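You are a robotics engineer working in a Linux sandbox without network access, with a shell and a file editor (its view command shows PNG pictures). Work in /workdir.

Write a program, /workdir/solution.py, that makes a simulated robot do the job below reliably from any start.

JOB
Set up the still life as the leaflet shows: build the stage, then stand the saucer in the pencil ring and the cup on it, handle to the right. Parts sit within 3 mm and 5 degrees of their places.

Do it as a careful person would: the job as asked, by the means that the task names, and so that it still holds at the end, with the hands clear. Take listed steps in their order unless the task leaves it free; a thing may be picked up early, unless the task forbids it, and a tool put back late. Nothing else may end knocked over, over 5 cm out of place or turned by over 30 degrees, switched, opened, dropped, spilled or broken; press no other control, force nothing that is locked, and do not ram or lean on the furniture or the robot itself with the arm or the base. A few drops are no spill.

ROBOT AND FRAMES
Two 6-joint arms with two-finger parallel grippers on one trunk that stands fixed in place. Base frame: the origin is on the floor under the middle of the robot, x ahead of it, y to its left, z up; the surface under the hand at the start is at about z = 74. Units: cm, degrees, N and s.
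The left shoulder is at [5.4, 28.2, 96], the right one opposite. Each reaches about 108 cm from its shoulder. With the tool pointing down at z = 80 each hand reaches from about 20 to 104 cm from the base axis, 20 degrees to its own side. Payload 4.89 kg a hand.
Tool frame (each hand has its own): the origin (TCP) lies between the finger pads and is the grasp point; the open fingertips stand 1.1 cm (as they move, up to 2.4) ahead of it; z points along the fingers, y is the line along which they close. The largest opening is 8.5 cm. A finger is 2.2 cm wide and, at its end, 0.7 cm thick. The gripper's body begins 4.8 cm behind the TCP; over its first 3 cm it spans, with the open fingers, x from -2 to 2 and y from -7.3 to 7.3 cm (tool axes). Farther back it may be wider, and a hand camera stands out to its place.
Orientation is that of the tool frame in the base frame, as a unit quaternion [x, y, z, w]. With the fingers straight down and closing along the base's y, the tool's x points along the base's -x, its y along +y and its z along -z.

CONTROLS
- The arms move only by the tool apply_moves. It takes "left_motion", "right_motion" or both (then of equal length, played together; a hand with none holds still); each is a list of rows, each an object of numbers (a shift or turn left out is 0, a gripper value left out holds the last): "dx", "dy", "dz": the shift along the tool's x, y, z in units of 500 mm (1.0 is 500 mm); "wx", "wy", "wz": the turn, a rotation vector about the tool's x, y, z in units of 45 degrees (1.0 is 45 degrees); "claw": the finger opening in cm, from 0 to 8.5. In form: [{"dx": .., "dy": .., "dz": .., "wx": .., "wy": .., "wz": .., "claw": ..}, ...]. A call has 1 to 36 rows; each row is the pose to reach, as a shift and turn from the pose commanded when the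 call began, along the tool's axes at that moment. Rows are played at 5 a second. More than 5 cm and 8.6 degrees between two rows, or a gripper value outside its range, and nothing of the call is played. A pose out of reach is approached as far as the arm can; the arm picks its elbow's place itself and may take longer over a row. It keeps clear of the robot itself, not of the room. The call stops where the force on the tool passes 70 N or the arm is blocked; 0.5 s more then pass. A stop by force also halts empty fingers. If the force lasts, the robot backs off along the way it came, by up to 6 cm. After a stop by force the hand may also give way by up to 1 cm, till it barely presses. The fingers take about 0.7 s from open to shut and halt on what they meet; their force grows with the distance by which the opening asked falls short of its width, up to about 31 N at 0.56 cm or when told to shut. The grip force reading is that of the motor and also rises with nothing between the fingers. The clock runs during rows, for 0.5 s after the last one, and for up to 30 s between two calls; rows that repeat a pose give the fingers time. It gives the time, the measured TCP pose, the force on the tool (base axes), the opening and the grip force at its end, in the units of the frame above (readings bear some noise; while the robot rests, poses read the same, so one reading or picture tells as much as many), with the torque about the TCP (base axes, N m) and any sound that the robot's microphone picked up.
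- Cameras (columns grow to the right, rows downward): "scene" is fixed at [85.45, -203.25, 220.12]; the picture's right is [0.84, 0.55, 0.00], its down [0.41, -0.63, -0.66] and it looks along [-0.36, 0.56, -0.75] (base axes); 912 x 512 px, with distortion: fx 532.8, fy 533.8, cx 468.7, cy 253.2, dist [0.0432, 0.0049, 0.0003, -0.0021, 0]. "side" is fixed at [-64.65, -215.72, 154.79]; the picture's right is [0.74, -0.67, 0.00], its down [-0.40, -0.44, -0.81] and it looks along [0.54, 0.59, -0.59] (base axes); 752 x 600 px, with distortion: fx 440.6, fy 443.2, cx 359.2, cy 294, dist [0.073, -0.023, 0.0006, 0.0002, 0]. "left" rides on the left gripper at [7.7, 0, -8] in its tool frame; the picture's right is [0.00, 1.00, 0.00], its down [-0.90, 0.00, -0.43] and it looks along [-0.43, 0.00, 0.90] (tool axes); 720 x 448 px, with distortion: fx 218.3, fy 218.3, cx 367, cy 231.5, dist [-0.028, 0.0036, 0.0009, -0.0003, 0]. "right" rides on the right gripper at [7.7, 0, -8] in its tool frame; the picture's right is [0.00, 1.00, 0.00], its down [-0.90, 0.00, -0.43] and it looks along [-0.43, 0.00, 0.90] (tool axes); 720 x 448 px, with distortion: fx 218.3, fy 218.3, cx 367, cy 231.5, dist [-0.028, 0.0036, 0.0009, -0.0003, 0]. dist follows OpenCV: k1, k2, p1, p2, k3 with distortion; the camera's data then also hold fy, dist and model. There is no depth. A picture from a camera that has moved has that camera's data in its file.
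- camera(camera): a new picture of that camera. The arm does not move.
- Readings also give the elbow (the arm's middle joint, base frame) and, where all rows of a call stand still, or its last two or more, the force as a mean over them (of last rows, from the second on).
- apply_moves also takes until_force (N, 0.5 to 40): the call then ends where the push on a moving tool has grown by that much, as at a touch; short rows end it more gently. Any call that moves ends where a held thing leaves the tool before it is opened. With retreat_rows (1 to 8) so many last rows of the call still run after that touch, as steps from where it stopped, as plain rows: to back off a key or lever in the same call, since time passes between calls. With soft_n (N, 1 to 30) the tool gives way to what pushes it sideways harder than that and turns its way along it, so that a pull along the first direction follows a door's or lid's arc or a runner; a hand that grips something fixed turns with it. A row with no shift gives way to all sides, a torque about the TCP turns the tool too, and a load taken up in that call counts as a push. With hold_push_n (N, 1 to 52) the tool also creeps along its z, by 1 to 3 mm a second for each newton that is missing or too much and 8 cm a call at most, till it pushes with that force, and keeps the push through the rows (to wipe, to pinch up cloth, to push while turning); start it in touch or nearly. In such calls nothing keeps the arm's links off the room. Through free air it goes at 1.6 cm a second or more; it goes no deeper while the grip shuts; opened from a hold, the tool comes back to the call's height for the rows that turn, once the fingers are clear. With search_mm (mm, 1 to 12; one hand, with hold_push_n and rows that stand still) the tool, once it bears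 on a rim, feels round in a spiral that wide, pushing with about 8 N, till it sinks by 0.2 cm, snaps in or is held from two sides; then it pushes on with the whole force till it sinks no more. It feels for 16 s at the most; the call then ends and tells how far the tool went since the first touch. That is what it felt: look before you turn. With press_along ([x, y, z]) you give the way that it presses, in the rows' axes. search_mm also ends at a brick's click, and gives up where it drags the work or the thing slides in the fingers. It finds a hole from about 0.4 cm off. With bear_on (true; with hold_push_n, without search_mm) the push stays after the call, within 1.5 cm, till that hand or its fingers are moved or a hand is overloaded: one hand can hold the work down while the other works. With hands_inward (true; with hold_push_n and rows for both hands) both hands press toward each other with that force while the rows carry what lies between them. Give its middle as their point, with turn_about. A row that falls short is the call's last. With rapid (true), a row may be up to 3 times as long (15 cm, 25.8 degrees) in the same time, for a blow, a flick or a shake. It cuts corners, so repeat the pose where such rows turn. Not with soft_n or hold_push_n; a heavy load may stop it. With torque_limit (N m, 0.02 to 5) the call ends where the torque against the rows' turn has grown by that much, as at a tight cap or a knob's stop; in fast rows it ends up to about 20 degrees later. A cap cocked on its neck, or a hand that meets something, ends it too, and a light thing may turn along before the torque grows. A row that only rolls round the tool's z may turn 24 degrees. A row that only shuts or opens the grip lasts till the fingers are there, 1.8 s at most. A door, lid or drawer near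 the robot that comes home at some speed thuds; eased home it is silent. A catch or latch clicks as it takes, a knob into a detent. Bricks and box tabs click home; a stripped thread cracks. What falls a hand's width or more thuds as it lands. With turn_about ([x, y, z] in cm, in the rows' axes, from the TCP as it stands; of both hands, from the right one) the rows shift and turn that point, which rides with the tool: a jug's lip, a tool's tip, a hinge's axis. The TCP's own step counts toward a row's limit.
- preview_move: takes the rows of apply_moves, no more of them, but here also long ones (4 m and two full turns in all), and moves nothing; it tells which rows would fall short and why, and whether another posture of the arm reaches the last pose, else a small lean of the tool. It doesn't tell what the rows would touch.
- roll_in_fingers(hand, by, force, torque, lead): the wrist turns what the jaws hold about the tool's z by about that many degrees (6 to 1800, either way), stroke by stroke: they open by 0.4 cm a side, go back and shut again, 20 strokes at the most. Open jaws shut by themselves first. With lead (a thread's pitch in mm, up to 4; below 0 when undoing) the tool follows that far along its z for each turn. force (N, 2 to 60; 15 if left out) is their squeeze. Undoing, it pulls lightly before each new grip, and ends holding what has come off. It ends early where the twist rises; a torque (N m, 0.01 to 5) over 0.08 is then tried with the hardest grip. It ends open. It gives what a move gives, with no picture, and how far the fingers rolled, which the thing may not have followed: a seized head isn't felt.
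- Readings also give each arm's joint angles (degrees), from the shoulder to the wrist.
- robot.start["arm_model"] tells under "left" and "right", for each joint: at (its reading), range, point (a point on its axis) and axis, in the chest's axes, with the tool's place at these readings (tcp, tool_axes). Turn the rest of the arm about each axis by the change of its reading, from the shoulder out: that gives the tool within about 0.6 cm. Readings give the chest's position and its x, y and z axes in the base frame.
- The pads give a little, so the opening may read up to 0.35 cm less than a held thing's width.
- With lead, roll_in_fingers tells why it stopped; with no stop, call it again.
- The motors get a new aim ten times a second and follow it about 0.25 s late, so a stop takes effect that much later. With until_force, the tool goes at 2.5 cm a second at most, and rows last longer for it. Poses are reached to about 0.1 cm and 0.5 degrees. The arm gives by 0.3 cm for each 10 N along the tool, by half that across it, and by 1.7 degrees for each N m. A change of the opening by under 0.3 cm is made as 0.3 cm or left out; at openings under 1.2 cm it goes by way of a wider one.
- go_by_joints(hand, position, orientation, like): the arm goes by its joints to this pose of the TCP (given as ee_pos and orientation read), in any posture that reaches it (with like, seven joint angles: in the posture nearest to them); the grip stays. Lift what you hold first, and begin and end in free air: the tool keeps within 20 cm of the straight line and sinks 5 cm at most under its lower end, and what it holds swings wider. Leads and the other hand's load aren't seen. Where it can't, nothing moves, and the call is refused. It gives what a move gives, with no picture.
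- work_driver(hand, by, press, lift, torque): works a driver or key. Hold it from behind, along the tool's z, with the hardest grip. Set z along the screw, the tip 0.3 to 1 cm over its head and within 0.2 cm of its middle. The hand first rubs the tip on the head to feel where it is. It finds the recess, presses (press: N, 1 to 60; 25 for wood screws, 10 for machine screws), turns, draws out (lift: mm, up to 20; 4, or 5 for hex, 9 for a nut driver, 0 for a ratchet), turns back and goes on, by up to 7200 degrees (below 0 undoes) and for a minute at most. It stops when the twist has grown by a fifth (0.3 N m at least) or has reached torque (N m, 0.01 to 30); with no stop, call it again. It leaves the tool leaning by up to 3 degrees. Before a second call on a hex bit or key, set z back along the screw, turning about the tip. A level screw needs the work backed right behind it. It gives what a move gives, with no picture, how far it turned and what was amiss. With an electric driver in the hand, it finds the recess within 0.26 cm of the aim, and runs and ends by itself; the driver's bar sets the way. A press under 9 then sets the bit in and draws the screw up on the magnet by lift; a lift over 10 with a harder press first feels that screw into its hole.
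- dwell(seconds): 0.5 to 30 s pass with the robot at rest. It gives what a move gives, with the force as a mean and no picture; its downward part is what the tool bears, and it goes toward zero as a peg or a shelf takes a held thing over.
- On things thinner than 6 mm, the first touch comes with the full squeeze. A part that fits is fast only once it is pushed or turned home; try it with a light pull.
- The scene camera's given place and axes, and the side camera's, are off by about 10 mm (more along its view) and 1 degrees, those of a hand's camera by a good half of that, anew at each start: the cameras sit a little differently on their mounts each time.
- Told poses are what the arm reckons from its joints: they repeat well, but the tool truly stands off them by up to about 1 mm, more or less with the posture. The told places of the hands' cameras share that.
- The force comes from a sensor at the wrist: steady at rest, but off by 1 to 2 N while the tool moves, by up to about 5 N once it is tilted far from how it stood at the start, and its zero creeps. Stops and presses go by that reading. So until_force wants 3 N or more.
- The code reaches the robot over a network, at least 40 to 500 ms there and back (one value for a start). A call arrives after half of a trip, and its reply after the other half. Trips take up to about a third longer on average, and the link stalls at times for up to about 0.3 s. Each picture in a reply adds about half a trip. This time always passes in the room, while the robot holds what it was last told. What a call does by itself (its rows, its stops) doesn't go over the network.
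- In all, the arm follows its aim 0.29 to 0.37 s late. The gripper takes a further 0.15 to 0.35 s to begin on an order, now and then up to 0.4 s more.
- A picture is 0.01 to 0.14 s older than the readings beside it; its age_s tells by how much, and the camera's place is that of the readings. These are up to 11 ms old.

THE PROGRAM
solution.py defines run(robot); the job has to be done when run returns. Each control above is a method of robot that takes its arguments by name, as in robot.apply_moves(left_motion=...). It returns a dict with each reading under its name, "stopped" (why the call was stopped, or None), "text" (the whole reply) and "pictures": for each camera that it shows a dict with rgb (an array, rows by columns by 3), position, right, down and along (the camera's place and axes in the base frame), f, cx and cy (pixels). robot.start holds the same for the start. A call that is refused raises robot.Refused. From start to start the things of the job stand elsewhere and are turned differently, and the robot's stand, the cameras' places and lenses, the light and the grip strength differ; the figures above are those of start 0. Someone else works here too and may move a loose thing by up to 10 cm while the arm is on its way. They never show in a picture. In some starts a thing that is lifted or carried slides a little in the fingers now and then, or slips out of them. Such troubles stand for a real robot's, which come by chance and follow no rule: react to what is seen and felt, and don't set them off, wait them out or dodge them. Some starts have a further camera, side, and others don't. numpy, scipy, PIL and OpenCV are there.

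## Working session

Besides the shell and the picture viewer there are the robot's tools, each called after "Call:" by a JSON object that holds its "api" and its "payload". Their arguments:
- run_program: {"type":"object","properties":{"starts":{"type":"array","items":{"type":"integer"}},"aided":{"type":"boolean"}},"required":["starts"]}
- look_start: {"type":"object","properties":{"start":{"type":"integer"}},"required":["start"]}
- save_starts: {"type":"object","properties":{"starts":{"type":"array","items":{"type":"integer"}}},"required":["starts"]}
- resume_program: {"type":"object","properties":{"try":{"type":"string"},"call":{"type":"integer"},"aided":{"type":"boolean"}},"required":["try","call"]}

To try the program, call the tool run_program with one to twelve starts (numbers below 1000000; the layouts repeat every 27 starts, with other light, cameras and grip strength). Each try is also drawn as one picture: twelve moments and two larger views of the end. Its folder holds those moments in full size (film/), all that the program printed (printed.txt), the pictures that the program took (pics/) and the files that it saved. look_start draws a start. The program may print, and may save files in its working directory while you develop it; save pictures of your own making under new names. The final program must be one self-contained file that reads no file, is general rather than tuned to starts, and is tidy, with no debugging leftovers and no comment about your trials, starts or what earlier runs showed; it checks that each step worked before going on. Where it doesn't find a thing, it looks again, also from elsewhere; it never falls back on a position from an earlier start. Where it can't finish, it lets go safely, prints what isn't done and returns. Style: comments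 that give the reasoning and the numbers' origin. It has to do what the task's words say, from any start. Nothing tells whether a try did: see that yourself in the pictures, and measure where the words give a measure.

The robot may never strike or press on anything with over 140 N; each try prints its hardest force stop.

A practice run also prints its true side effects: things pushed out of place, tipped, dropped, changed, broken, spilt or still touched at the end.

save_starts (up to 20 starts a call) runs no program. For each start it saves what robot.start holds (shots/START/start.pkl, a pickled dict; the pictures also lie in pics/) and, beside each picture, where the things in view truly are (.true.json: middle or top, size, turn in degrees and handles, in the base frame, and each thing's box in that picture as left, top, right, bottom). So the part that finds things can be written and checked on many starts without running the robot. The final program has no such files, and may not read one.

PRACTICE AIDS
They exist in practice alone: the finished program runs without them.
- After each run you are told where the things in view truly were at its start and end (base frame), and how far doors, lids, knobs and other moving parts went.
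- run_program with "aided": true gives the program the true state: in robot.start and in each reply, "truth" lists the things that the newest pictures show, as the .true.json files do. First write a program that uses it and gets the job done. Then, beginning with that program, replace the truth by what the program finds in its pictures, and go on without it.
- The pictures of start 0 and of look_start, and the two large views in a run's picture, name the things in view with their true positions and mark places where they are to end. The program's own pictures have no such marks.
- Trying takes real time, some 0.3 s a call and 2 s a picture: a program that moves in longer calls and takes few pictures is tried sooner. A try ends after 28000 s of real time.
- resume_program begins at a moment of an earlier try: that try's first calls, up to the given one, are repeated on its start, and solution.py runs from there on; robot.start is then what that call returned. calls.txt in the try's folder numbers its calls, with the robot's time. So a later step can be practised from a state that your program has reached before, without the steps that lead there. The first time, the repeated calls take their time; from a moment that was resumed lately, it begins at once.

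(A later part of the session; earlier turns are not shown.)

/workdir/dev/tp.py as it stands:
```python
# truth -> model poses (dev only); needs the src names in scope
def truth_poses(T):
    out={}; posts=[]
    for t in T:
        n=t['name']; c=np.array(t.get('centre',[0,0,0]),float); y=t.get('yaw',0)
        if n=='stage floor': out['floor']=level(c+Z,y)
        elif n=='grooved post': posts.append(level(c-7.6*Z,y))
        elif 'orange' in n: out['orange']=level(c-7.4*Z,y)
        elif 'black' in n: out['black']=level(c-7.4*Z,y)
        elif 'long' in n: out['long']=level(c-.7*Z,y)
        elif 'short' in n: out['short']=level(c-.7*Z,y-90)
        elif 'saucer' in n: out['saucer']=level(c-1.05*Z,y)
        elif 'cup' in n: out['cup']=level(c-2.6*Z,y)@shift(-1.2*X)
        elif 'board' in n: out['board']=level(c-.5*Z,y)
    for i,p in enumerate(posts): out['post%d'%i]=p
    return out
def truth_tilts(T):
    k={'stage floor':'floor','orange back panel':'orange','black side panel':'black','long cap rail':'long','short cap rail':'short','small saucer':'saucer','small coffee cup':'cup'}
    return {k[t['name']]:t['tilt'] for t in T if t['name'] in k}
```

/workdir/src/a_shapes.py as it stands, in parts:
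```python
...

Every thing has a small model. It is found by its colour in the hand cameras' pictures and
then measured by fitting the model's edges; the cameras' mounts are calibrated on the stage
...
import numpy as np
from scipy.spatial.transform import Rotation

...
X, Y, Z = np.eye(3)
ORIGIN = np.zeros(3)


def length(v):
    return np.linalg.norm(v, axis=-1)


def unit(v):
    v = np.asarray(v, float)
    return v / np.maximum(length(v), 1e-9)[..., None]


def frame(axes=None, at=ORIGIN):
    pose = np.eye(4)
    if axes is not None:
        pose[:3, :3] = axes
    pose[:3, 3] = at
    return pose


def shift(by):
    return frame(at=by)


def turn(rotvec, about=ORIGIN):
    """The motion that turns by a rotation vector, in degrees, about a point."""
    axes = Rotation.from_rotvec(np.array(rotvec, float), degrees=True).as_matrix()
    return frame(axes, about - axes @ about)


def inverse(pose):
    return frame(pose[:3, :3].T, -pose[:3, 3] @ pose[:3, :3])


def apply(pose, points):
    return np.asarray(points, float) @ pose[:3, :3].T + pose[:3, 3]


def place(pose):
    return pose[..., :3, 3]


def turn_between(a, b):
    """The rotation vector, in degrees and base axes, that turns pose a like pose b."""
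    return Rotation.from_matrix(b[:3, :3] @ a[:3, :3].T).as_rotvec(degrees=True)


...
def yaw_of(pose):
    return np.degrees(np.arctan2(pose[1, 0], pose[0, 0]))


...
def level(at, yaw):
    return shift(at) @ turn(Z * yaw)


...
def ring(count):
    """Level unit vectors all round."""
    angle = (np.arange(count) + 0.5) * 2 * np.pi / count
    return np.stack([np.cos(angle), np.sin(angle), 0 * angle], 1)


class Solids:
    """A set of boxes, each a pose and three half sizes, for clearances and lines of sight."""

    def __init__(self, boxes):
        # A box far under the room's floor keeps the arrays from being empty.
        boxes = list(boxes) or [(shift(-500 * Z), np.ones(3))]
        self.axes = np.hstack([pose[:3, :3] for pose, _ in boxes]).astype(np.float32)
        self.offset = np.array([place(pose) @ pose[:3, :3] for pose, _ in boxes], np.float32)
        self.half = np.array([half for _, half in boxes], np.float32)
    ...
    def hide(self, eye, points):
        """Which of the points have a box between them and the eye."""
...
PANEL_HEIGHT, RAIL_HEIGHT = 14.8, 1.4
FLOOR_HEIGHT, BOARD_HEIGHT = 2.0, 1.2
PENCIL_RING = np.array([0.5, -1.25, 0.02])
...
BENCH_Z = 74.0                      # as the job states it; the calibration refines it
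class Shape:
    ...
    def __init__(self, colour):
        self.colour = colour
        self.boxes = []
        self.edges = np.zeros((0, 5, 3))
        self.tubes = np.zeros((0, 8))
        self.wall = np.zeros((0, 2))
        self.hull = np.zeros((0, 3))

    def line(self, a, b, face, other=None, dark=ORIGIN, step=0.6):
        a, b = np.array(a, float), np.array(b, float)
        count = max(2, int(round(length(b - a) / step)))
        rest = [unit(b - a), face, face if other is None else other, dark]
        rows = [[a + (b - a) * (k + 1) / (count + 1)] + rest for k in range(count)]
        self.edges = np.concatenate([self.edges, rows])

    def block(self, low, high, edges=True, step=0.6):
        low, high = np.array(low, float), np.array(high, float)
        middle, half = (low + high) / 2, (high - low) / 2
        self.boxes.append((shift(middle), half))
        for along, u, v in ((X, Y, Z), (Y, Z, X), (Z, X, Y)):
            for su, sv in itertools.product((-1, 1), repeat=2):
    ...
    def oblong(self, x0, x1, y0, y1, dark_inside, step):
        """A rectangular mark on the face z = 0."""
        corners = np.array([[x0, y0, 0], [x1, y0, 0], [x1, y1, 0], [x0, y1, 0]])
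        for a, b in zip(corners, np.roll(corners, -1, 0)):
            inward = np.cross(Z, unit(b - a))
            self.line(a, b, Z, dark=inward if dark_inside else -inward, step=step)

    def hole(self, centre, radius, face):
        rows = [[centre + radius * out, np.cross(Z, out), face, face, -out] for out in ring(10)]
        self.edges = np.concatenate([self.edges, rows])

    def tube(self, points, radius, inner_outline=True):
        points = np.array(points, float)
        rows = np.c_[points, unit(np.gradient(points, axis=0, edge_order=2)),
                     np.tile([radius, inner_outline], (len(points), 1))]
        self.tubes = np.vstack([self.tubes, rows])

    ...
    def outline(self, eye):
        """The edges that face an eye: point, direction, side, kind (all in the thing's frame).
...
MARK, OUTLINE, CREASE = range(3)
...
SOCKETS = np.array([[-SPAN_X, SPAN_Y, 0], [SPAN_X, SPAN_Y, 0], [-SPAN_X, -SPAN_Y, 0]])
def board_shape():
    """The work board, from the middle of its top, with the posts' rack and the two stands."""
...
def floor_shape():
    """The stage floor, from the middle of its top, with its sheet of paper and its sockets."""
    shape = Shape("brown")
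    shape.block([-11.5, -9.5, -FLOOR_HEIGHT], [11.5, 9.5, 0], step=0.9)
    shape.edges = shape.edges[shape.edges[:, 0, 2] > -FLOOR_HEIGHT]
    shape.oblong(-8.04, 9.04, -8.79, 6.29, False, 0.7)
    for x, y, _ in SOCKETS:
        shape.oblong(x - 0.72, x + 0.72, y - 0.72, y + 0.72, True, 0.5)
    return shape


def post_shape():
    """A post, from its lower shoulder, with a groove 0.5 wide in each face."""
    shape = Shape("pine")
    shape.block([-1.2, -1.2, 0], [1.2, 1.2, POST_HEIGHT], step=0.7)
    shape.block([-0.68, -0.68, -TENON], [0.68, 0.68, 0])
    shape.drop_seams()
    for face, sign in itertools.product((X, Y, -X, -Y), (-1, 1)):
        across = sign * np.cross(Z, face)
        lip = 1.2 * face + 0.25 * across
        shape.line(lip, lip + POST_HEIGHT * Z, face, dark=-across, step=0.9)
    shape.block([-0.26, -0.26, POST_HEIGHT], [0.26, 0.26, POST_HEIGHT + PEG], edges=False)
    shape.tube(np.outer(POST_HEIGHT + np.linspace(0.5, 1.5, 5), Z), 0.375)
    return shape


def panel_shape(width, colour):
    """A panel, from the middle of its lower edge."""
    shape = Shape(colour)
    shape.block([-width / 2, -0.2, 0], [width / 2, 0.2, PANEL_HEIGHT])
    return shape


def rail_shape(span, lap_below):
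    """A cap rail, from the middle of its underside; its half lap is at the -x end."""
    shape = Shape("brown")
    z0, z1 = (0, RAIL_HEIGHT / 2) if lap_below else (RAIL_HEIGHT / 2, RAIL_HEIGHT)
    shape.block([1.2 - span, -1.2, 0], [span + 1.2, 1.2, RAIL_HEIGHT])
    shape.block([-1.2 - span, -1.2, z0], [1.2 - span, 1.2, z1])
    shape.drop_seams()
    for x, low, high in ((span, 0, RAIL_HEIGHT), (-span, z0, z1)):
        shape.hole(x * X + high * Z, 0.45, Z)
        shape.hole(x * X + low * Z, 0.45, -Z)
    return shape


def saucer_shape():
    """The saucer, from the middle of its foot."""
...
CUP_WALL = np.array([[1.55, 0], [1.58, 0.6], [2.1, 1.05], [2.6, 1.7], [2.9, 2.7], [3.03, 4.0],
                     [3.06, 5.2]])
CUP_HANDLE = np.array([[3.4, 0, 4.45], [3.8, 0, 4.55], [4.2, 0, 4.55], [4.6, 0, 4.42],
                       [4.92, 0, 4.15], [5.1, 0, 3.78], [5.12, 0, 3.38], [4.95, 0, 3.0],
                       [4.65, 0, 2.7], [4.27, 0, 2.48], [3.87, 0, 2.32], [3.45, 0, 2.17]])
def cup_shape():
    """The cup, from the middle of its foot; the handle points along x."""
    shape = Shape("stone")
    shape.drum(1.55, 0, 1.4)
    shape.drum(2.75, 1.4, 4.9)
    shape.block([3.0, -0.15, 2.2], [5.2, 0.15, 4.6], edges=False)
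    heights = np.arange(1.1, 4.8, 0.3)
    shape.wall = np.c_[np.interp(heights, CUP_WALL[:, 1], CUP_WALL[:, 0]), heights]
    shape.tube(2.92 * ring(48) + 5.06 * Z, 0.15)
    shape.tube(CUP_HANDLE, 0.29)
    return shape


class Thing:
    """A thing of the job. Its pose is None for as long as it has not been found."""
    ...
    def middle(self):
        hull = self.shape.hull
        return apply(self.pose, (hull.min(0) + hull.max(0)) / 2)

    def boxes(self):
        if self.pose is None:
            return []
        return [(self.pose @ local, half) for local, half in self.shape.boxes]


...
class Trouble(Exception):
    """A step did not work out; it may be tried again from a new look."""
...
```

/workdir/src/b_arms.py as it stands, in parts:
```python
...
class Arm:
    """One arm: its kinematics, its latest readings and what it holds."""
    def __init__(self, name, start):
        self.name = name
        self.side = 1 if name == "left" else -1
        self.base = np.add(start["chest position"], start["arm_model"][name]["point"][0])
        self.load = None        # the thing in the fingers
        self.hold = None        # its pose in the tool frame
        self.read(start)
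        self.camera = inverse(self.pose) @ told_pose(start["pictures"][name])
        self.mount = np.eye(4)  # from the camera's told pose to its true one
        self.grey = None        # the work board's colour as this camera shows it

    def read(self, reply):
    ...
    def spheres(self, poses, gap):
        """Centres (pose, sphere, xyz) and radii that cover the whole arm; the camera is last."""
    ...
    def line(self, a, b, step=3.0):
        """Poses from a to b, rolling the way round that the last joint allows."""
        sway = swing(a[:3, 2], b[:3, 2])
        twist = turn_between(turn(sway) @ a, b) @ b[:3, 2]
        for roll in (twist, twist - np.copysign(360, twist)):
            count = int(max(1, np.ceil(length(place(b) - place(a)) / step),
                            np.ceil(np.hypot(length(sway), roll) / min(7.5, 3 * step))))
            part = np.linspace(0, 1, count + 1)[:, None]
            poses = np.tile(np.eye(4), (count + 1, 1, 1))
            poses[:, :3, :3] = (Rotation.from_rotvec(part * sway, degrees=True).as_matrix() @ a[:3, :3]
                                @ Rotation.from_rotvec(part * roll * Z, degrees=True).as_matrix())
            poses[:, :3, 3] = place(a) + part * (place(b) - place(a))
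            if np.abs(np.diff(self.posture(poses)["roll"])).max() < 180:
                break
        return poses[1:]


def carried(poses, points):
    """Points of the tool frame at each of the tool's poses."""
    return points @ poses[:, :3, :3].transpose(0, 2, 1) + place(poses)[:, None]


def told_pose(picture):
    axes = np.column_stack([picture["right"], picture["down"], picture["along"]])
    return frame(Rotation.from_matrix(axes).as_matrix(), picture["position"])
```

View /tmp/v/a.png

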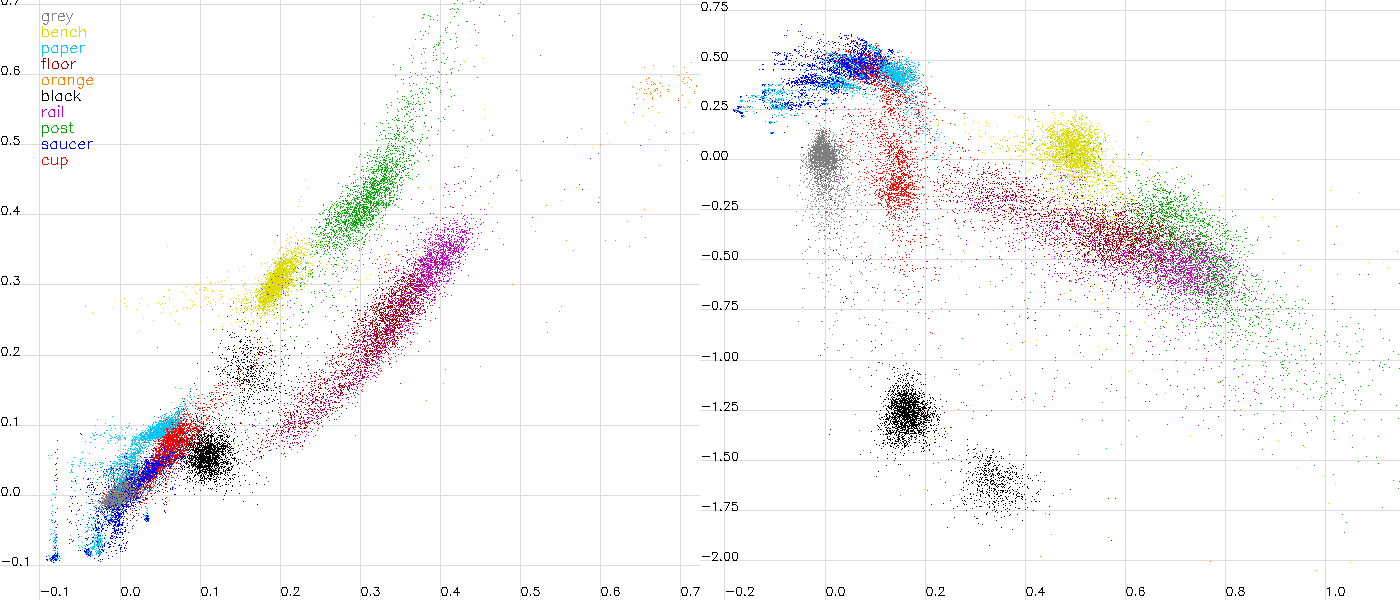

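```bash
cd /workdir; python3 - <<'E'
s=open('src/a_shapes.py').read()
s=s.replace('''        self.hull = np.zeros((0, 3))

    def line(''','''        self.hull = np.zeros((0, 3))
        self.patches = {}           # points of further colours, by colour
        self.rests = [np.eye(4)]    # the ways in which it can lie on a level top
        self.twins = [np.eye(4)]    # turns that leave it the same
        self.doubles = [np.eye(4)]  # turns that leave it nearly the same

    @property
    def middle(self):
        return (self.hull.min(0) + self.hull.max(0)) / 2

    def half_turns(self, *axes):
        return [np.eye(4)] + [turn(180 * axis, self.middle) for axis in axes]

    def line(''')
s=s.replace('''        shape.oblong(x - 0.72, x + 0.72, y - 0.72, y + 0.72, True, 0.5)
''','''        shape.oblong(x - 0.72, x + 0.72, y - 0.72, y + 0.72, True, 0.5)
    shape.patches["white"] = PENCIL_RING + np.clip(2 * ring(24), -1, 1) * [8.3, 7.3, 0]
    shape.doubles = shape.half_turns(Z)
''')
s=s.replace('''Z), 0.375)
''','''Z), 0.375)
    shape.rests = [turn(90 * X)]
    shape.twins = [turn(yaw * Z) for yaw in (0, 90, 180, 270)]
    shape.doubles = shape.half_turns(X)
''')
s=s.replace('''[width / 2, 0.2, PANEL_HEIGHT])
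''','''[width / 2, 0.2, PANEL_HEIGHT])
    shape.rests = [turn(90 * X)]
    shape.twins = shape.half_turns(X, Y, Z)
''')
s=s.replace('''        shape.hole(x * X + low * Z, 0.45, -Z)
''','''        shape.hole(x * X + low * Z, 0.45, -Z)
    shape.rests = [turn(roll * X) for roll in (0, 90, 270)]
    shape.doubles = shape.half_turns(X, Y, Z)
''')
s=s.replace('''    shape.tube(CUP_HANDLE, 0.29)
''','''    shape.tube(CUP_HANDLE, 0.29)
    shape.hull = np.vstack([r * ring(16) + z * Z for r, z in CUP_WALL[[0, 3, 4, 6]]] + [CUP_HANDLE])
    shape.rests += [turn(82 * X) @ turn(roll * Z) for roll in (-30, 30, 150, 210)]
''')
s=s.replace('''        hull = self.shape.hull
        return apply(self.pose, (hull.min(0) + hull.max(0)) / 2)
''','''        return apply(self.pose, self.shape.middle)

    @property
    def hull(self):
        return apply(self.pose, self.shape.hull)
''')
s=s.replace('''class Solids:''','''def spread(points, count):
    """So many of the points, each as far as possible from those before it."""
    chosen = [points[length(points - points.mean(0)).argmax()]]
    gap = np.full(len(points), np.inf)
    while len(chosen) < min(count, len(points)):
        gap = np.minimum(gap, length(points - chosen[-1]))
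        chosen.append(points[gap.argmax()])
    return np.array(chosen)


def frames(axes, at):
    """Many poses at once."""
    poses = np.tile(np.eye(4), (len(at), 1, 1))
    poses[:, :3, :3], poses[:, :3, 3] = axes, at
    return poses


def rotations(rotvecs):
    return Rotation.from_rotvec(rotvecs, degrees=True).as_matrix()


def carried(poses, points):
    """Points of a frame at each of that frame's poses."""
    return points @ poses[:, :3, :3].transpose(0, 2, 1) + place(poses)[:, None]


class Solids:''')
s=s.replace('''    axes = Rotation.from_rotvec(np.array(rotvec, float), degrees=True).as_matrix()
    return frame(axes, about''','''    axes = rotations(np.array(rotvec, float))
    return frame(axes, about''')
s=s.replace('ORIGIN = np.zeros(3)\n','ORIGIN = np.zeros(3)\nRANDOM = np.random.default_rng(0)\n')
open('src/a_shapes.py','w').write(s)
s=open('src/b_arms.py').read()
s=s[:s.index('def carried')]+s[s.index('def told_pose'):]
a=s.index('            poses = np.tile(np.eye(4), (count + 1'); b=s.index('            if np.abs(np.diff')
s=s[:a]+'''            poses = frames(rotations(part * sway) @ a[:3, :3] @ rotations(part * roll * Z),
                           place(a) + part * (place(b) - place(a)))
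'''+s[b:]
s=s.replace('''        self.camera = inverse''','''        self.lens = Lens(start["pictures"][name])
        self.camera = inverse''')
open('src/b_arms.py','w').write(s)
E
cat > src/c_vision.py <<'E'
# --------------------------------------------------------------------------------- vision

# The part of the bench on which the hands can work; things are sought there alone.
WORK_LOW, WORK_HIGH = np.array([50.0, -68.0]), np.array([106.0, 68.0])


def in_work_area(points):
    return ((points[..., :2] > WORK_LOW) & (points[..., :2] < WORK_HIGH)).all(-1)


class Lens:
    """From a camera's frame to its pixels and back, with OpenCV's distortion."""

    def __init__(self, picture):
        self.focus = np.array([picture["f"], picture.get("fy", picture["f"])])
        self.centre = np.array([picture["cx"], picture["cy"]])
        self.dist = np.array(picture.get("dist", np.zeros(5)), float)
        self.size = np.array(picture["rgb"].shape[1::-1])
        columns, rows = np.meshgrid(*(np.arange(1.5, n + 1.5, 4) for n in self.size))
        self.coarse_rays = self.rays(np.dstack([columns, rows]))

    def rays(self, pixels):
        flat = ((pixels - self.centre) / self.focus).reshape(-1, 1, 2)
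        flat = cv2.undistortPoints(flat, np.eye(3), self.dist).reshape(pixels.shape)
        return unit(np.concatenate([flat, np.ones_like(flat[..., :1])], -1))

    def pixels(self, points):
        """Points behind the camera come out far outside the picture."""
        x, y, z = np.moveaxis(points, -1, 0)
        z = np.maximum(z, 0.3 * np.hypot(x, y) + 1e-9)
        x, y = x / z, y / z
        k1, k2, p1, p2, k3 = self.dist
        r2 = x * x + y * y
        scale = 1 + r2 * (k1 + r2 * (k2 + r2 * k3)) + 2 * (p1 * y + p2 * x)
        return np.stack([x * scale + p2 * r2, y * scale + p1 * r2], -1) * self.focus + self.centre

    def holds(self, pixels, border=3):
        column, row = pixels[..., 0], pixels[..., 1]
        return ((np.minimum(column, row) > border) & (column < self.size[0] - 1 - border)
                & (row < self.size[1] - 1 - border))

    def look_up(self, image, pixels, coarseness=1):
        index = (np.clip(pixels + 0.5, 0, self.size - 1) / coarseness).astype(int)
        return image[index[..., 1], index[..., 0]]

    def depth_of(self, centres, radii):
        """A coarse picture of how far off the nearest of some spheres is."""
        ahead = centres[:, 2] > -radii
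        centres, radii = centres[ahead], radii[ahead]
        along = (self.coarse_rays @ centres.T).astype(np.float32)
        hit = (along > 0) & (along ** 2 > length(centres) ** 2 - radii ** 2)
        return np.where(hit, along - radii, np.inf).min(2)

    def shows(self, points, depth):
        """Which points lie in the picture and in front of such spheres."""
        pixels = self.pixels(points)
        return self.holds(pixels) & (length(points) < self.look_up(depth, pixels, 4))


class View:
    """A hand camera's picture, with where it was taken from and what the arms hide in it."""

    def __init__(self, arm, other, picture):
        self.arm, self.lens, self.told = arm, arm.lens, told_pose(picture)
        self.rgb = cv2.GaussianBlur(np.asarray(picture["rgb"], np.float32), (0, 0), 0.6)
        self.nudge = np.eye(4)      # how far the arm's reckoning is off in this posture
        (own, own_radii), (far, far_radii) = (a.spheres(a.pose, a.gap) for a in (arm, other))
        centres = apply(inverse(self.pose), np.vstack([own[0, :-2], far[0]]))
        self.arm_depth = self.lens.depth_of(centres, np.r_[own_radii[:-2], far_radii] + 0.15)
        self.masks = self.sort_colours()

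    @property
    def pose(self):
        return self.told @ self.arm.mount @ self.nudge

    @property
    def eye(self):
        return place(self.pose)

    def pixels(self, points):
        return self.lens.pixels(apply(inverse(self.pose), points))

    def shows(self, points):
        return self.lens.shows(apply(inverse(self.pose), points), self.arm_depth)

    def meet(self, rays, height):
        """Where rays of the camera's frame come down to a height."""
        rays = rays @ self.pose[:3, :3].T
        return self.eye + rays * ((height - self.eye[2]) / np.minimum(rays[..., 2], -1e-3))[..., None]

    def sort_colours(self):
        """A mask for each material.

        The tones are log(R/G), log(G/B) and log(G), less those of the grey work board, which
        takes out the camera's cast and exposure. The limits lie between the materials' tones.
        """
        red, green, blue = cv2.split(np.log(cv2.GaussianBlur(self.rgb, (0, 0), 0.6) + 4))
        tones = np.dstack([red - green, green - blue, green])
        if self.arm.grey is None:
            # The board is by far the largest thing of a neutral colour in the work area.
            coarse = tones[::4, ::4][in_work_area(self.meet(self.lens.coarse_rays, BENCH_Z))]
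            neutral = coarse[(np.abs(coarse[:, :2]) < 0.22).all(1) & (coarse[:, 2] > 4)]
            if len(neutral) < 300:
                raise Trouble("the work board is not in view")
            some = RANDOM.choice(neutral, 300)
            alike = (np.abs(some - some[:, None]) < [0.02, 0.02, 0.15]).all(2)
            self.arm.grey = np.median(some[alike[alike.sum(1).argmax()]], 0)
        u, v, light = cv2.split(tones - self.arm.grey)
        warmth, redness = u + v, u - v
        ground = (np.hypot(u, v) < 0.03) | (np.hypot(u - 0.2, v - 0.3) < 0.03)
        ground &= np.abs(light) < 0.35
        if ground.sum() > 5000:
            light -= np.median(light[ground])
        black = (light < -0.95) & (warmth < 0.48)
        pale = (warmth < 0.26) & (v < 0.16) & ~black
        white = pale & (light > 0.21)
        return dict(
            black=black & (u > 0.03), white=white,
            grey=(np.abs(warmth) < 0.1) & ~white & ~black,
            stone=white | pale & (warmth > 0.07) & (np.abs(redness) < 0.07),
            orange=(warmth > 1.0) & (redness > 0.05),
            brown=(warmth > 0.22) & (warmth <= 1.0) & (redness > 0) & (light < 0.05) & ~black,
            pine=(warmth > 0.6) & (redness < -0.03))

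    def cover(self, things):
        """The pixels that things take up, with a margin."""
        image = np.zeros(self.rgb.shape[:2], np.uint8)
        for thing in things:
            points = apply(inverse(self.pose), thing.hull)
            points = points[points[:, 2] > 0.3 * length(points)]
            if len(points) > 2:
                cv2.fillConvexPoly(image, cv2.convexHull(self.lens.pixels(points).astype(np.int32)), 1)
        return cv2.dilate(image, np.ones((7, 7), np.uint8)) > 0


class Edges:
    """What a view shows across a thing's model edges, up to `reach` pixels to either side."""

    def __init__(self, view, thing, solids, reach):
        eye, axes = view.eye, thing.pose[:3, :3].T
        point, along, side, kind = thing.shape.outline(apply(inverse(thing.pose), eye))
        point, along, side = apply(thing.pose, point), along @ axes, side @ axes
        sight = unit(eye - point)
        clear = point + 0.1 * sight + 0.02 * side * (kind != MARK)[:, None]
        seen = view.shows(point) & (np.abs((along * sight).sum(1)) < 0.985) & ~solids.hide(eye, clear)
        self.view, self.thing, self.point, self.kind = view, thing, point[seen], kind[seen]
        self.offsets = np.arange(-reach, reach + 0.1, 0.5)
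        if not seen.any():
            return
        pixel = view.pixels(self.point)
        slope = (view.pixels(self.point[:, None] + 0.01 * np.eye(3)) - pixel[:, None]) / 0.01
        tangent = unit((along[seen, :, None] * slope).sum(1))
        normal = tangent[:, ::-1] * [1, -1]
        normal *= np.where(((side[seen, :, None] * slope).sum(1) * normal).sum(1) < 0, -1, 1)[:, None]
        # Pixels along the normal for each cm that the point shifts.
        self.gain = (slope * normal[:, None]).sum(2)
        steps = np.arange(-reach - 2.5, reach + 2.6, 0.5)
        self.scan(pixel[:, None] + steps[:, None] * normal[:, None], tangent[:, None])

    def scan(self, path, tangent):
        """Find the steps in colour along the paths, and how well each suits its edge (0 to 1)."""
        def sample(image, at):
            return cv2.remap(image, at.astype(np.float32), None, cv2.INTER_LINEAR,
                             borderMode=cv2.BORDER_REPLICATE)

        rgb = sum(sample(self.view.rgb, path + k * tangent) for k in (-1, 0, 1)) / 3
        # The lens blurs light, not grey levels, so the steepest place is sought in light.
        light = (rgb / 255) ** GAMMA
        steep = length(light[:, 6:-2] - light[:, 2:-6])
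        before, here, after = steep[:, :-2], steep[:, 1:-1], steep[:, 2:]
        self.fine = 0.25 * (after - before) / np.maximum(2 * here - before - after, 1e-9)
        change = np.log(rgb[:, 7:-3] + 25) - np.log(rgb[:, 3:-7] + 25)
        contrast = (change ** 2).sum(2)
        self.merit = ((here > before) & (here >= after)) * contrast / (contrast + 0.12 ** 2)
        own = sample(self.view.masks[self.thing.shape.colour].view(np.uint8), path)
        inside, outside = np.maximum(own[:, :-10], own[:, 2:-8]), own[:, 10:]
        self.merit *= np.choose(self.kind[:, None], [
            change.sum(2) < 0, (0.3 + 0.7 * inside) * (1 - 0.4 * outside), 0.4])

    def rates(self, centre):
        """Pixels that each edge moves for a cm of shift and a degree of turn about a centre."""
        return np.c_[self.gain, np.radians(np.cross(self.point - centre, self.gain))]

    def nearest(self, width):
        """For each edge the best step near it: its offset in pixels and its merit."""
        best = (self.merit * np.exp(-0.5 * (self.offsets / width) ** 2)).argmax(1)
        rows = np.arange(len(best))
        return self.offsets[best] + np.clip(self.fine[rows, best], -0.3, 0.3), self.merit[rows, best]


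GAMMA = 1.8


def edges_of(things, views, scene, reach):
    # The board's slab (its first box) hides nothing: everything lies on it or beside it.
    solids = Solids(box for thing in {*scene, *things}
                    for box in thing.boxes()[thing.shape.colour == "grey":])
    found = (Edges(view, thing, solids, reach) for view in views for thing in things)
    return [edges for edges in found if len(edges.point)]


def support(things, views, scene):
    """How well the views bear out the things' poses (0 to 1), and on how many edge points."""
    merits = [np.zeros(0)]
    for edges in edges_of(things, views, scene, 2):
        offset, merit = edges.nearest(1.0)
        merits.append((merit * np.exp(-0.5 * offset ** 2))[edges.kind != CREASE])
    merits = np.concatenate(merits)
    return merits.sum() / (len(merits) + 5), len(merits)


class Body:
    """Things that move as one in a fit, and how unsure their pose is (cm and degrees)."""

    def __init__(self, things, sideways, upward, tilt, yaw, centre=None):
        self.things = things
        self.centre = things[0].middle if centre is None else centre
        self.doubt = np.array([sideways, sideways, upward, tilt, tilt, yaw], float) + 1e-3
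        self.moved = np.zeros(6)

    def move(self, step):
        motion = shift(step[:3]) @ turn(step[3:], self.centre)
        for thing in self.things:
            thing.pose = motion @ thing.pose
        self.centre = self.centre + step[:3]
        self.moved += step

    def snap(self, views, scene, reach=18):
        """Move to where most edges meet a step, by a random search that narrows down."""
        found = edges_of(self.things, views, scene, reach)
        if not found:
            return
        merit = np.pad(np.vstack([edges.merit for edges in found]), ((0, 0), (12, 12)))
        rates = 2 * np.vstack([edges.rates(self.centre) for edges in found])
        keep = RANDOM.permutation(len(merit))[:500]
        merit, rates = merit[keep].astype(np.float32), rates[keep].astype(np.float32)
        columns = merit.shape[1]
        best = np.zeros((1, 6))
        for scale in 0.7 ** np.arange(9):
            width = 2 + 4 * scale
            soft = np.minimum(cv2.GaussianBlur(merit, (25, 1), width) * 2.5 * width, 1).ravel()
            steps = np.vstack([best, RANDOM.choice(best, 500)
                               + RANDOM.normal(size=(500, 6)) * self.doubt * scale])
            index = np.clip(steps.astype(np.float32) @ rates.T + columns / 2, 0, columns - 1)
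            score = soft[index.astype(np.int32) + columns * np.arange(len(merit))].mean(1)
            score -= 0.003 * (((steps + self.moved) / self.doubt) ** 2).sum(1)
            best = steps[np.argsort(-score)[:15]]
        self.move(best[0])


def fit(bodies, views, scene, snap=True):
    """Fit the bodies' edges to the views, by robust Gauss-Newton steps.

    Each view may be off by what the arm's reckoning allows (0.5 mm, 0.1 degree). Things seen
    in one picture share that error, so their poses against each other come out much finer.
    """
    for body in bodies if snap else ():
        body.snap(views, scene)
    doubt = np.concatenate([body.doubt for body in bodies] + [[0.05] * 3 + [0.1] * 3] * len(views))
    nudges = np.zeros((len(views), 6))
    for width in (2.0, 1.4, 1.0, 0.8):
        matrix = np.diag(doubt ** -2)
        pull = -matrix @ np.concatenate([body.moved for body in bodies] + list(nudges))
        for i, body in enumerate(bodies):
            for edges in edges_of(body.things, views, scene, 4):
                offset, merit = edges.nearest(width)
                rates = np.zeros((len(offset), len(doubt) // 6, 6))
                rates[:, i] = edges.rates(body.centre)
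                in_camera = edges.rates(edges.view.eye).reshape(-1, 3) @ edges.view.pose[:3, :3]
                rates[:, len(bodies) + views.index(edges.view)] = -in_camera.reshape(-1, 6)
                rates = rates.reshape(len(offset), -1)
                weighted = rates.T * merit / (1 + (offset / width) ** 2) ** 2
                matrix += weighted @ rates
                pull += weighted @ offset
        steps = np.linalg.solve(matrix, pull).reshape(-1, 6)
        for body, step in zip(bodies, steps):
            body.move(step)
        nudges += steps[len(bodies):]
        for view, nudge in zip(views, nudges):
            view.nudge = shift(nudge[:3]) @ turn(nudge[3:])
    supports = [support(body.things, views, scene)[0] for body in bodies]
    for view in views:
        view.nudge = np.eye(4)
    return supports


class Silhouette:
    """Where a view shows a colour that none of the known things accounts for."""

    def __init__(self, view, colour, known):
        self.view = view
        family = {"white", "stone"} if colour in ("white", "stone") else {colour}
        alike = [t for t in known if family & {t.shape.colour, *t.shape.patches}]
        # Board and floor lie under the other things, so they hide none of them.
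        upright = [t for t in known if t.shape.middle[2] > 0.6]
        taken = view.cover(alike)
        self.unsure = taken | view.cover(upright)
        mask = cv2.morphologyEx((view.masks[colour] & ~taken).view(np.uint8), cv2.MORPH_OPEN,
                                np.ones((3, 3), np.uint8))
        self.spots = np.argwhere(mask[::2, ::2])[:, ::-1] * 2.0
        self.gap = cv2.distanceTransform(1 - mask, cv2.DIST_L2, 3) / view.lens.focus[0]

    def misfit(self, points):
        """For each point 0 on the colour, rising to 1 at 1.5 cm off; 0.4 at most where hidden."""
        lens, local = self.view.lens, apply(inverse(self.view.pose), points)
        pixels = lens.pixels(local)
        cost = np.minimum(1, lens.look_up(self.gap, pixels) * np.abs(local[..., 2]) / 1.5) ** 0.7
        hidden = lens.look_up(self.unsure, pixels) | np.isfinite(lens.look_up(self.view.arm_depth, pixels, 4))
        return np.where(lens.holds(pixels), np.where(hidden, np.minimum(cost, 0.4), cost), 0.4)


def guesses(thing, views, scene, may_tilt):
    """Poses at which the thing would show its colours where the views do, the best first."""
    shape, middle = thing.shape, thing.shape.middle
    known = [t for t in scene if t is not thing and t.pose is not None]
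    hull = shape.hull if may_tilt else shape.hull[shape.hull[:, 2] == 0]
    probes = {shape.colour: spread(hull, 40), **shape.patches}
    clues = [(Silhouette(view, colour, known), points - middle)
             for colour, points in probes.items() for view in views]

    def cost(poses):
        lowest = carried(poses, spread_hull)[..., 2].min(1)
        afloat = np.maximum(np.abs(lowest - BENCH_Z - 1.6) - 1.8, 0)    # bench top to floor top
        return (np.mean([clue.misfit(carried(poses, points)).mean(1) for clue, points in clues], 0)
                + 0.03 * afloat + ~in_work_area(place(poses)))

    spread_hull = spread(shape.hull, 20) - middle
    seeds = [np.zeros((0, 4, 4))]
    for (clue, _), rest in itertools.product(clues[-len(views):], shape.rests):
        if len(clue.spots):
            height = BENCH_Z + BOARD_HEIGHT - apply(rest, spread_hull)[:, 2].min()
            at = clue.view.meet(clue.view.lens.rays(RANDOM.choice(clue.spots, 4000)), height)
            at = at[in_work_area(at)]
            if len(at):
                at = RANDOM.choice(at, 4000 // len(views) // len(shape.rests))
                seeds.append(frames(rotations(RANDOM.uniform(0, 360, (len(at), 1)) * Z) @ rest[:3, :3], at))
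    poses = np.concatenate(seeds)
    if not len(poses):
        return []
    costs = cost(poses)
    # The best seeds climb on their own, in ever smaller steps; the worst of them drop out.
    degrees_per_cm = np.degrees(1 / np.maximum(length(spread_hull[:, None] * (1 - np.eye(3))).max(0), 2))
    for scale in 1.2 * 0.87 ** np.arange(18):
        poses = poses[np.argsort(costs)[:int(10 + 25 * scale)]]
        tries = np.repeat(poses, 30, 0)
        steps = RANDOM.normal(size=(len(tries), 6)) * scale * (RANDOM.random((len(tries), 6)) < 0.5)
        steps[::30] = 0
        turns = steps[:, 3:] * degrees_per_cm * [may_tilt, may_tilt, 1]
        tries = frames(tries[:, :3, :3] @ rotations(turns), place(tries) + steps[:, :3])
        table = cost(tries).reshape(-1, 30)
        poses, costs = tries[30 * np.arange(len(table)) + table.argmin(1)], table.min(1)
    return [poses[i] @ shift(-middle) for i in np.argsort(costs) if costs[i] < min(0.38, costs.min() + 0.08)]


def seek(thing, views, scene, may_tilt=True):
    """Find a thing anywhere in the views, set its pose and tell how well that is borne out."""
    shape, tried, results = thing.shape, [], [(0.0, None)]
    for guess in guesses(thing, views, scene, may_tilt):
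        if len(tried) >= 6 or any(pose_error(guess, other, shape)[0] < 1.2 for other in tried):
            continue
        for double in shape.doubles:
            thing.pose = guess @ double
            tried.append(thing.pose)
            quality, = fit([Body([thing], 0.5, 0.4, 8 * may_tilt, 5)], views, scene)
            results.append((quality, thing.pose))
    quality, thing.pose = max(results, key=lambda result: result[0])
    return quality


def pose_error(pose, goal, shape):
    """How far the thing's farthest point is from where the nearest twin of the goal has it."""
    points = apply(pose, shape.hull)
    return min(((length(points - apply(goal @ twin, shape.hull)).max(), goal @ twin)
                for twin in shape.twins), key=lambda result: result[0])


def calibrate(arm, sightings):
    """Set the camera's mount from the floor's pose as each of several views has it.

    The floor lies level and still, so the mount is the one that makes all views agree.
    Returns the floor's pose and each view's remaining error in pixels.
    """
    marks = np.vstack([SOCKETS, PENCIL_RING + 9 * ring(12)])
    seen = [view.pixels(apply(pose, marks)) for view, pose in sightings]

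    def unpack(x):
        return shift(x[:3]) @ turn(x[3:6]), level(x[6:9], x[9])

    def errors(x):
        mount, floor = unpack(x)
        return np.array([arm.lens.pixels(apply(inverse(view.told @ mount) @ floor, marks)) - pixels
                         for (view, _), pixels in zip(sightings, seen)])

    last = sightings[-1][1]
    # The mount is off by about 0.5 cm and 0.5 degree, which is worth a pixel of error.
    x = least_squares(lambda x: np.r_[errors(x).ravel(), x[:6]], np.r_[np.zeros(6), place(last), yaw_of(last)],
                      loss="soft_l1").x
    arm.mount, floor = unpack(x)
    return floor, np.sqrt((errors(x) ** 2).mean((1, 2)))


E
sed -i 's/^from scipy.spatial.transform import Rotation/from scipy.optimize import least_squares\nfrom scipy.spatial.transform import Rotation/' src/a_shapes.py
cat > dev/vis.py <<'E'
import pickle,time,sys,glob
for f in sorted(glob.glob('/workdir/src/[abc]_*.py')): exec(compile(open(f).read(),f,'exec'))
exec(open('/workdir/dev/tp.py').read())
np.set_printoptions(precision=2,suppress=True,linewidth=170)
def mkthings():
    sh=dict(board=board_shape(),floor=floor_shape(),post0=post_shape(),post1=post_shape(),post2=post_shape(),orange=panel_shape(18.2,'orange'),black=panel_shape(14.2,'black'),long=rail_shape(9.8,True),short=rail_shape(7.8,False),saucer=saucer_shape(),cup=cup_shape())
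    return {k:Thing(k,v) for k,v in sh.items()}
def load(s):
    d=pickle.load(open(f'/workdir/runs/009_start{s}/log.pkl','rb'))
    for p in d['start']['pictures'].values(): p['rgb']=np.zeros((448,720,3))
    P={};tl={}
    for T in [d['start']['truth']]+[e['truth'] for e in d['log']]:
        q=truth_poses(T); tl.update(truth_tilts(T))
        if 'post2' not in q: q={k:v for k,v in q.items() if not k.startswith('post')}
        P.update(q)
    arms={n:Arm(n,d['start']) for n in('left','right')}; V=[]
    for e in d['log']:
        for n in arms: arms[n].pose,arms[n].gap=e['arms'][n]
        p=e['pic']; p['rgb']=cv2.imdecode(p['png'],1)
        v=View(arms[e['hand']],arms['left' if e['hand']=='right' else 'right'],p); v.tag=e['tag']; V.append(v)
    return arms,V,P,tl
def overlay(view,things,scene,scale=2,crop=True,size=None):
    im=cv2.resize(view.rgb[:,:,::-1].astype(np.uint8),None,fx=scale,fy=scale,interpolation=cv2.INTER_CUBIC); allp=[]
    for e in edges_of([t for t in things if t.pose is not None],[view],scene,2):
        off,m=e.nearest(1.); px=(view.pixels(e.point)+.5)*scale-.5; allp.append(px)
        for p,o,mm,k in zip(px,off,m,e.kind):
            g=mm*np.exp(-.5*o*o)/(.4 if k==CREASE else 1)
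            cv2.circle(im,(int(p[0]*16),int(p[1]*16)),18,(0,255,0) if g>.5 else (0,255,255) if g>.2 else (255,0,255),-1,cv2.LINE_AA,4)
    if crop and allp:
        p=np.vstack(allp); c=(p.min(0)+p.max(0))/2; h=np.ptp(p,axis=0).max()/2+10*scale
        im=cv2.getRectSubPix(im,(int(2*h),int(2*h)),(float(int(c[0]))+(.5 if int(2*h)%2==0 else 0),float(int(c[1]))+(.5 if int(2*h)%2==0 else 0)))
    if size: im=cv2.resize(im,(size,size),interpolation=cv2.INTER_AREA)
    return im
def sheet(ims,out,cols):
    ims=list(ims)+[ims[0]*0]*(-len(ims)%cols)
    cv2.imwrite(out,np.vstack([np.hstack(ims[i:i+cols]) for i in range(0,len(ims),cols)]))
def err(t,P):
    if t.pose is None: return None
    g=pose_error(t.pose,P,t.shape)[1]
    return np.r_[t.middle-apply(g,t.shape.middle),turn_between(g,t.pose)]
E
cat > /tmp/t1.py <<'E'
exec(open('/workdir/dev/vis.py').read())
out={}
for s in map(int,sys.argv[1:]):
    arms,V,P,tl=load(s); T=mkthings(); sc=list(T.values()); t0=time.time()
    for k in('floor','board'):
        q=seek(T[k],V[:2],sc,False); print(s,k,round(q,2),err(T[k],P[k]) if k in P else None,round(time.time()-t0,1))
    for a in arms.values():
        S=[];F=T['floor']; p0=F.pose; qs=[]
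        for v in V:
            if v.arm is a and v.tag=='cal':
                F.pose=p0; q,=fit([Body([F],.8,.8,1,1.5)],[v],sc); S.append((v,F.pose)); qs.append(q)
        F.pose,e=calibrate(a,S)
        print('  ',a.name,np.array(qs),e,err(F,P['floor'])[[0,1,2,5]],place(a.mount),turn_between(np.eye(4),a.mount))
    pickle.dump(({n:a.mount for n,a in arms.items()},T['floor'].pose,T['board'].pose),open(f'/tmp/cal{s}.pkl','wb'))
E
python3 /tmp/t1.py 27 28 30 46
```

```text
27 floor 0.88 [-0.02 -0.14  0.22  0.    0.    0.09] 0.3
27 board 0.06 [-15.91 -13.07   2.27   0.     0.   123.25] 0.4
   left [0.88 0.9  0.86 0.87 0.89 0.9 ] [0.08 0.08 0.06 0.09 0.04 0.07] [-0.11 -0.1   0.05  0.36] [ 0.01 -0.35  0.02] [-0.39  0.23 -0.4 ]
   right [0.84 0.87 0.79 0.82 0.87 0.87] [0.06 0.08 0.07 0.07 0.08 0.07] [-0.04 -0.1   0.07  0.36] [-0.15  0.11  0.2 ] [ 0.23  0.04 -0.28]
28 floor 0.56 [ 0.21 -0.03 -0.86 -0.    0.    0.21] 0.2
28 board 0.12 [-18.87  18.3    0.24   0.    -0.    43.91] 0.4
   left [0.73 0.82 0.81 0.82 0.87 0.89] [0.04 0.06 0.1  0.05 0.11 0.06] [-0.02 -0.03  0.02  0.4 ] [-0.22  0.75  0.61] [0.12 0.06 0.52]
   right [0.89 0.87 0.83 0.85 0.86 0.87] [0.11 0.11 0.12 0.11 0.09 0.08] [-0.02  0.03  0.02  0.34] [-0.1  -0.43 -1.13] [-0.72  0.1   0.1 ]
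30 floor 0.82 [-0.27  0.03 -0.48 -0.   -0.   -0.09] 0.3
30 board 0.08 [ -17.43    9.16    2.93   -0.      0.   -123.97] 0.5
   left [0.91 0.86 0.85 0.9  0.88 0.9 ] [0.08 0.09 0.09 0.13 0.05 0.11] [-0.01 -0.01  0.09 -0.35] [-0.74  0.68 -0.27] [0.17 0.3  0.03]
   right [0.91 0.84 0.85 0.88 0.89 0.89] [0.09 0.15 0.05 0.18 0.11 0.1 ] [ 0.02 -0.01  0.   -0.21] [ 0.12 -0.03 -0.14] [-0.01  0.26  0.56]
46 floor 0.74 [-0.25 -0.29  0.84 -0.    0.   -0.3 ] 0.4
46 board 0.11 [ -6.95 -11.73   2.1   -0.     0.   132.27] 0.6
   left [0.88 0.89 0.85 0.85 0.89 0.88] [0.14 0.06 0.12 0.07 0.12 0.1 ] [ 0.01  0.08 -0.05 -0.12] [ 0.24 -0.44  1.1 ] [-0.18 -0.07 -0.01]
   right [0.91 0.9  0.84 0.86 0.89 0.89] [0.06 0.07 0.1  0.11 0.08 0.08] [-0.01  0.08  0.03 -0.1 ] [-0.29 -0.14 -0.92] [-0.86 -0.15 -0.35]
```

```bash
cd /workdir; cat > /tmp/t2.py <<'E'
exec(open('/workdir/dev/vis.py').read())
col=dict(grey=(128,128,128),stone=(0,0,255),white=(255,255,255),brown=(200,0,200),orange=(0,128,255),black=(255,0,0),pine=(0,170,0))
ims=[]
for s,ii in((27,(0,1)),(46,(0,1)),(38,(16,17))):
    arms,V,P,tl=load(s)
    for i in ii:
        v=V[i]; im=np.zeros((448,720,3),np.uint8)
        for k,c in col.items(): im[v.masks[k]]=c
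        m=cv2.resize(np.isfinite(v.arm_depth).astype(np.uint8),(720,448),interpolation=0)
        cv2.drawContours(im,cv2.findContours(m,cv2.RETR_LIST,1)[0],-1,(0,255,255),1)
        ims.append(cv2.resize(im,None,fx=.8,fy=.8,interpolation=cv2.INTER_AREA))
sheet(ims,'/tmp/v/a.png',2)
E
python3 /tmp/t2.py
```

```text
(no output)
```

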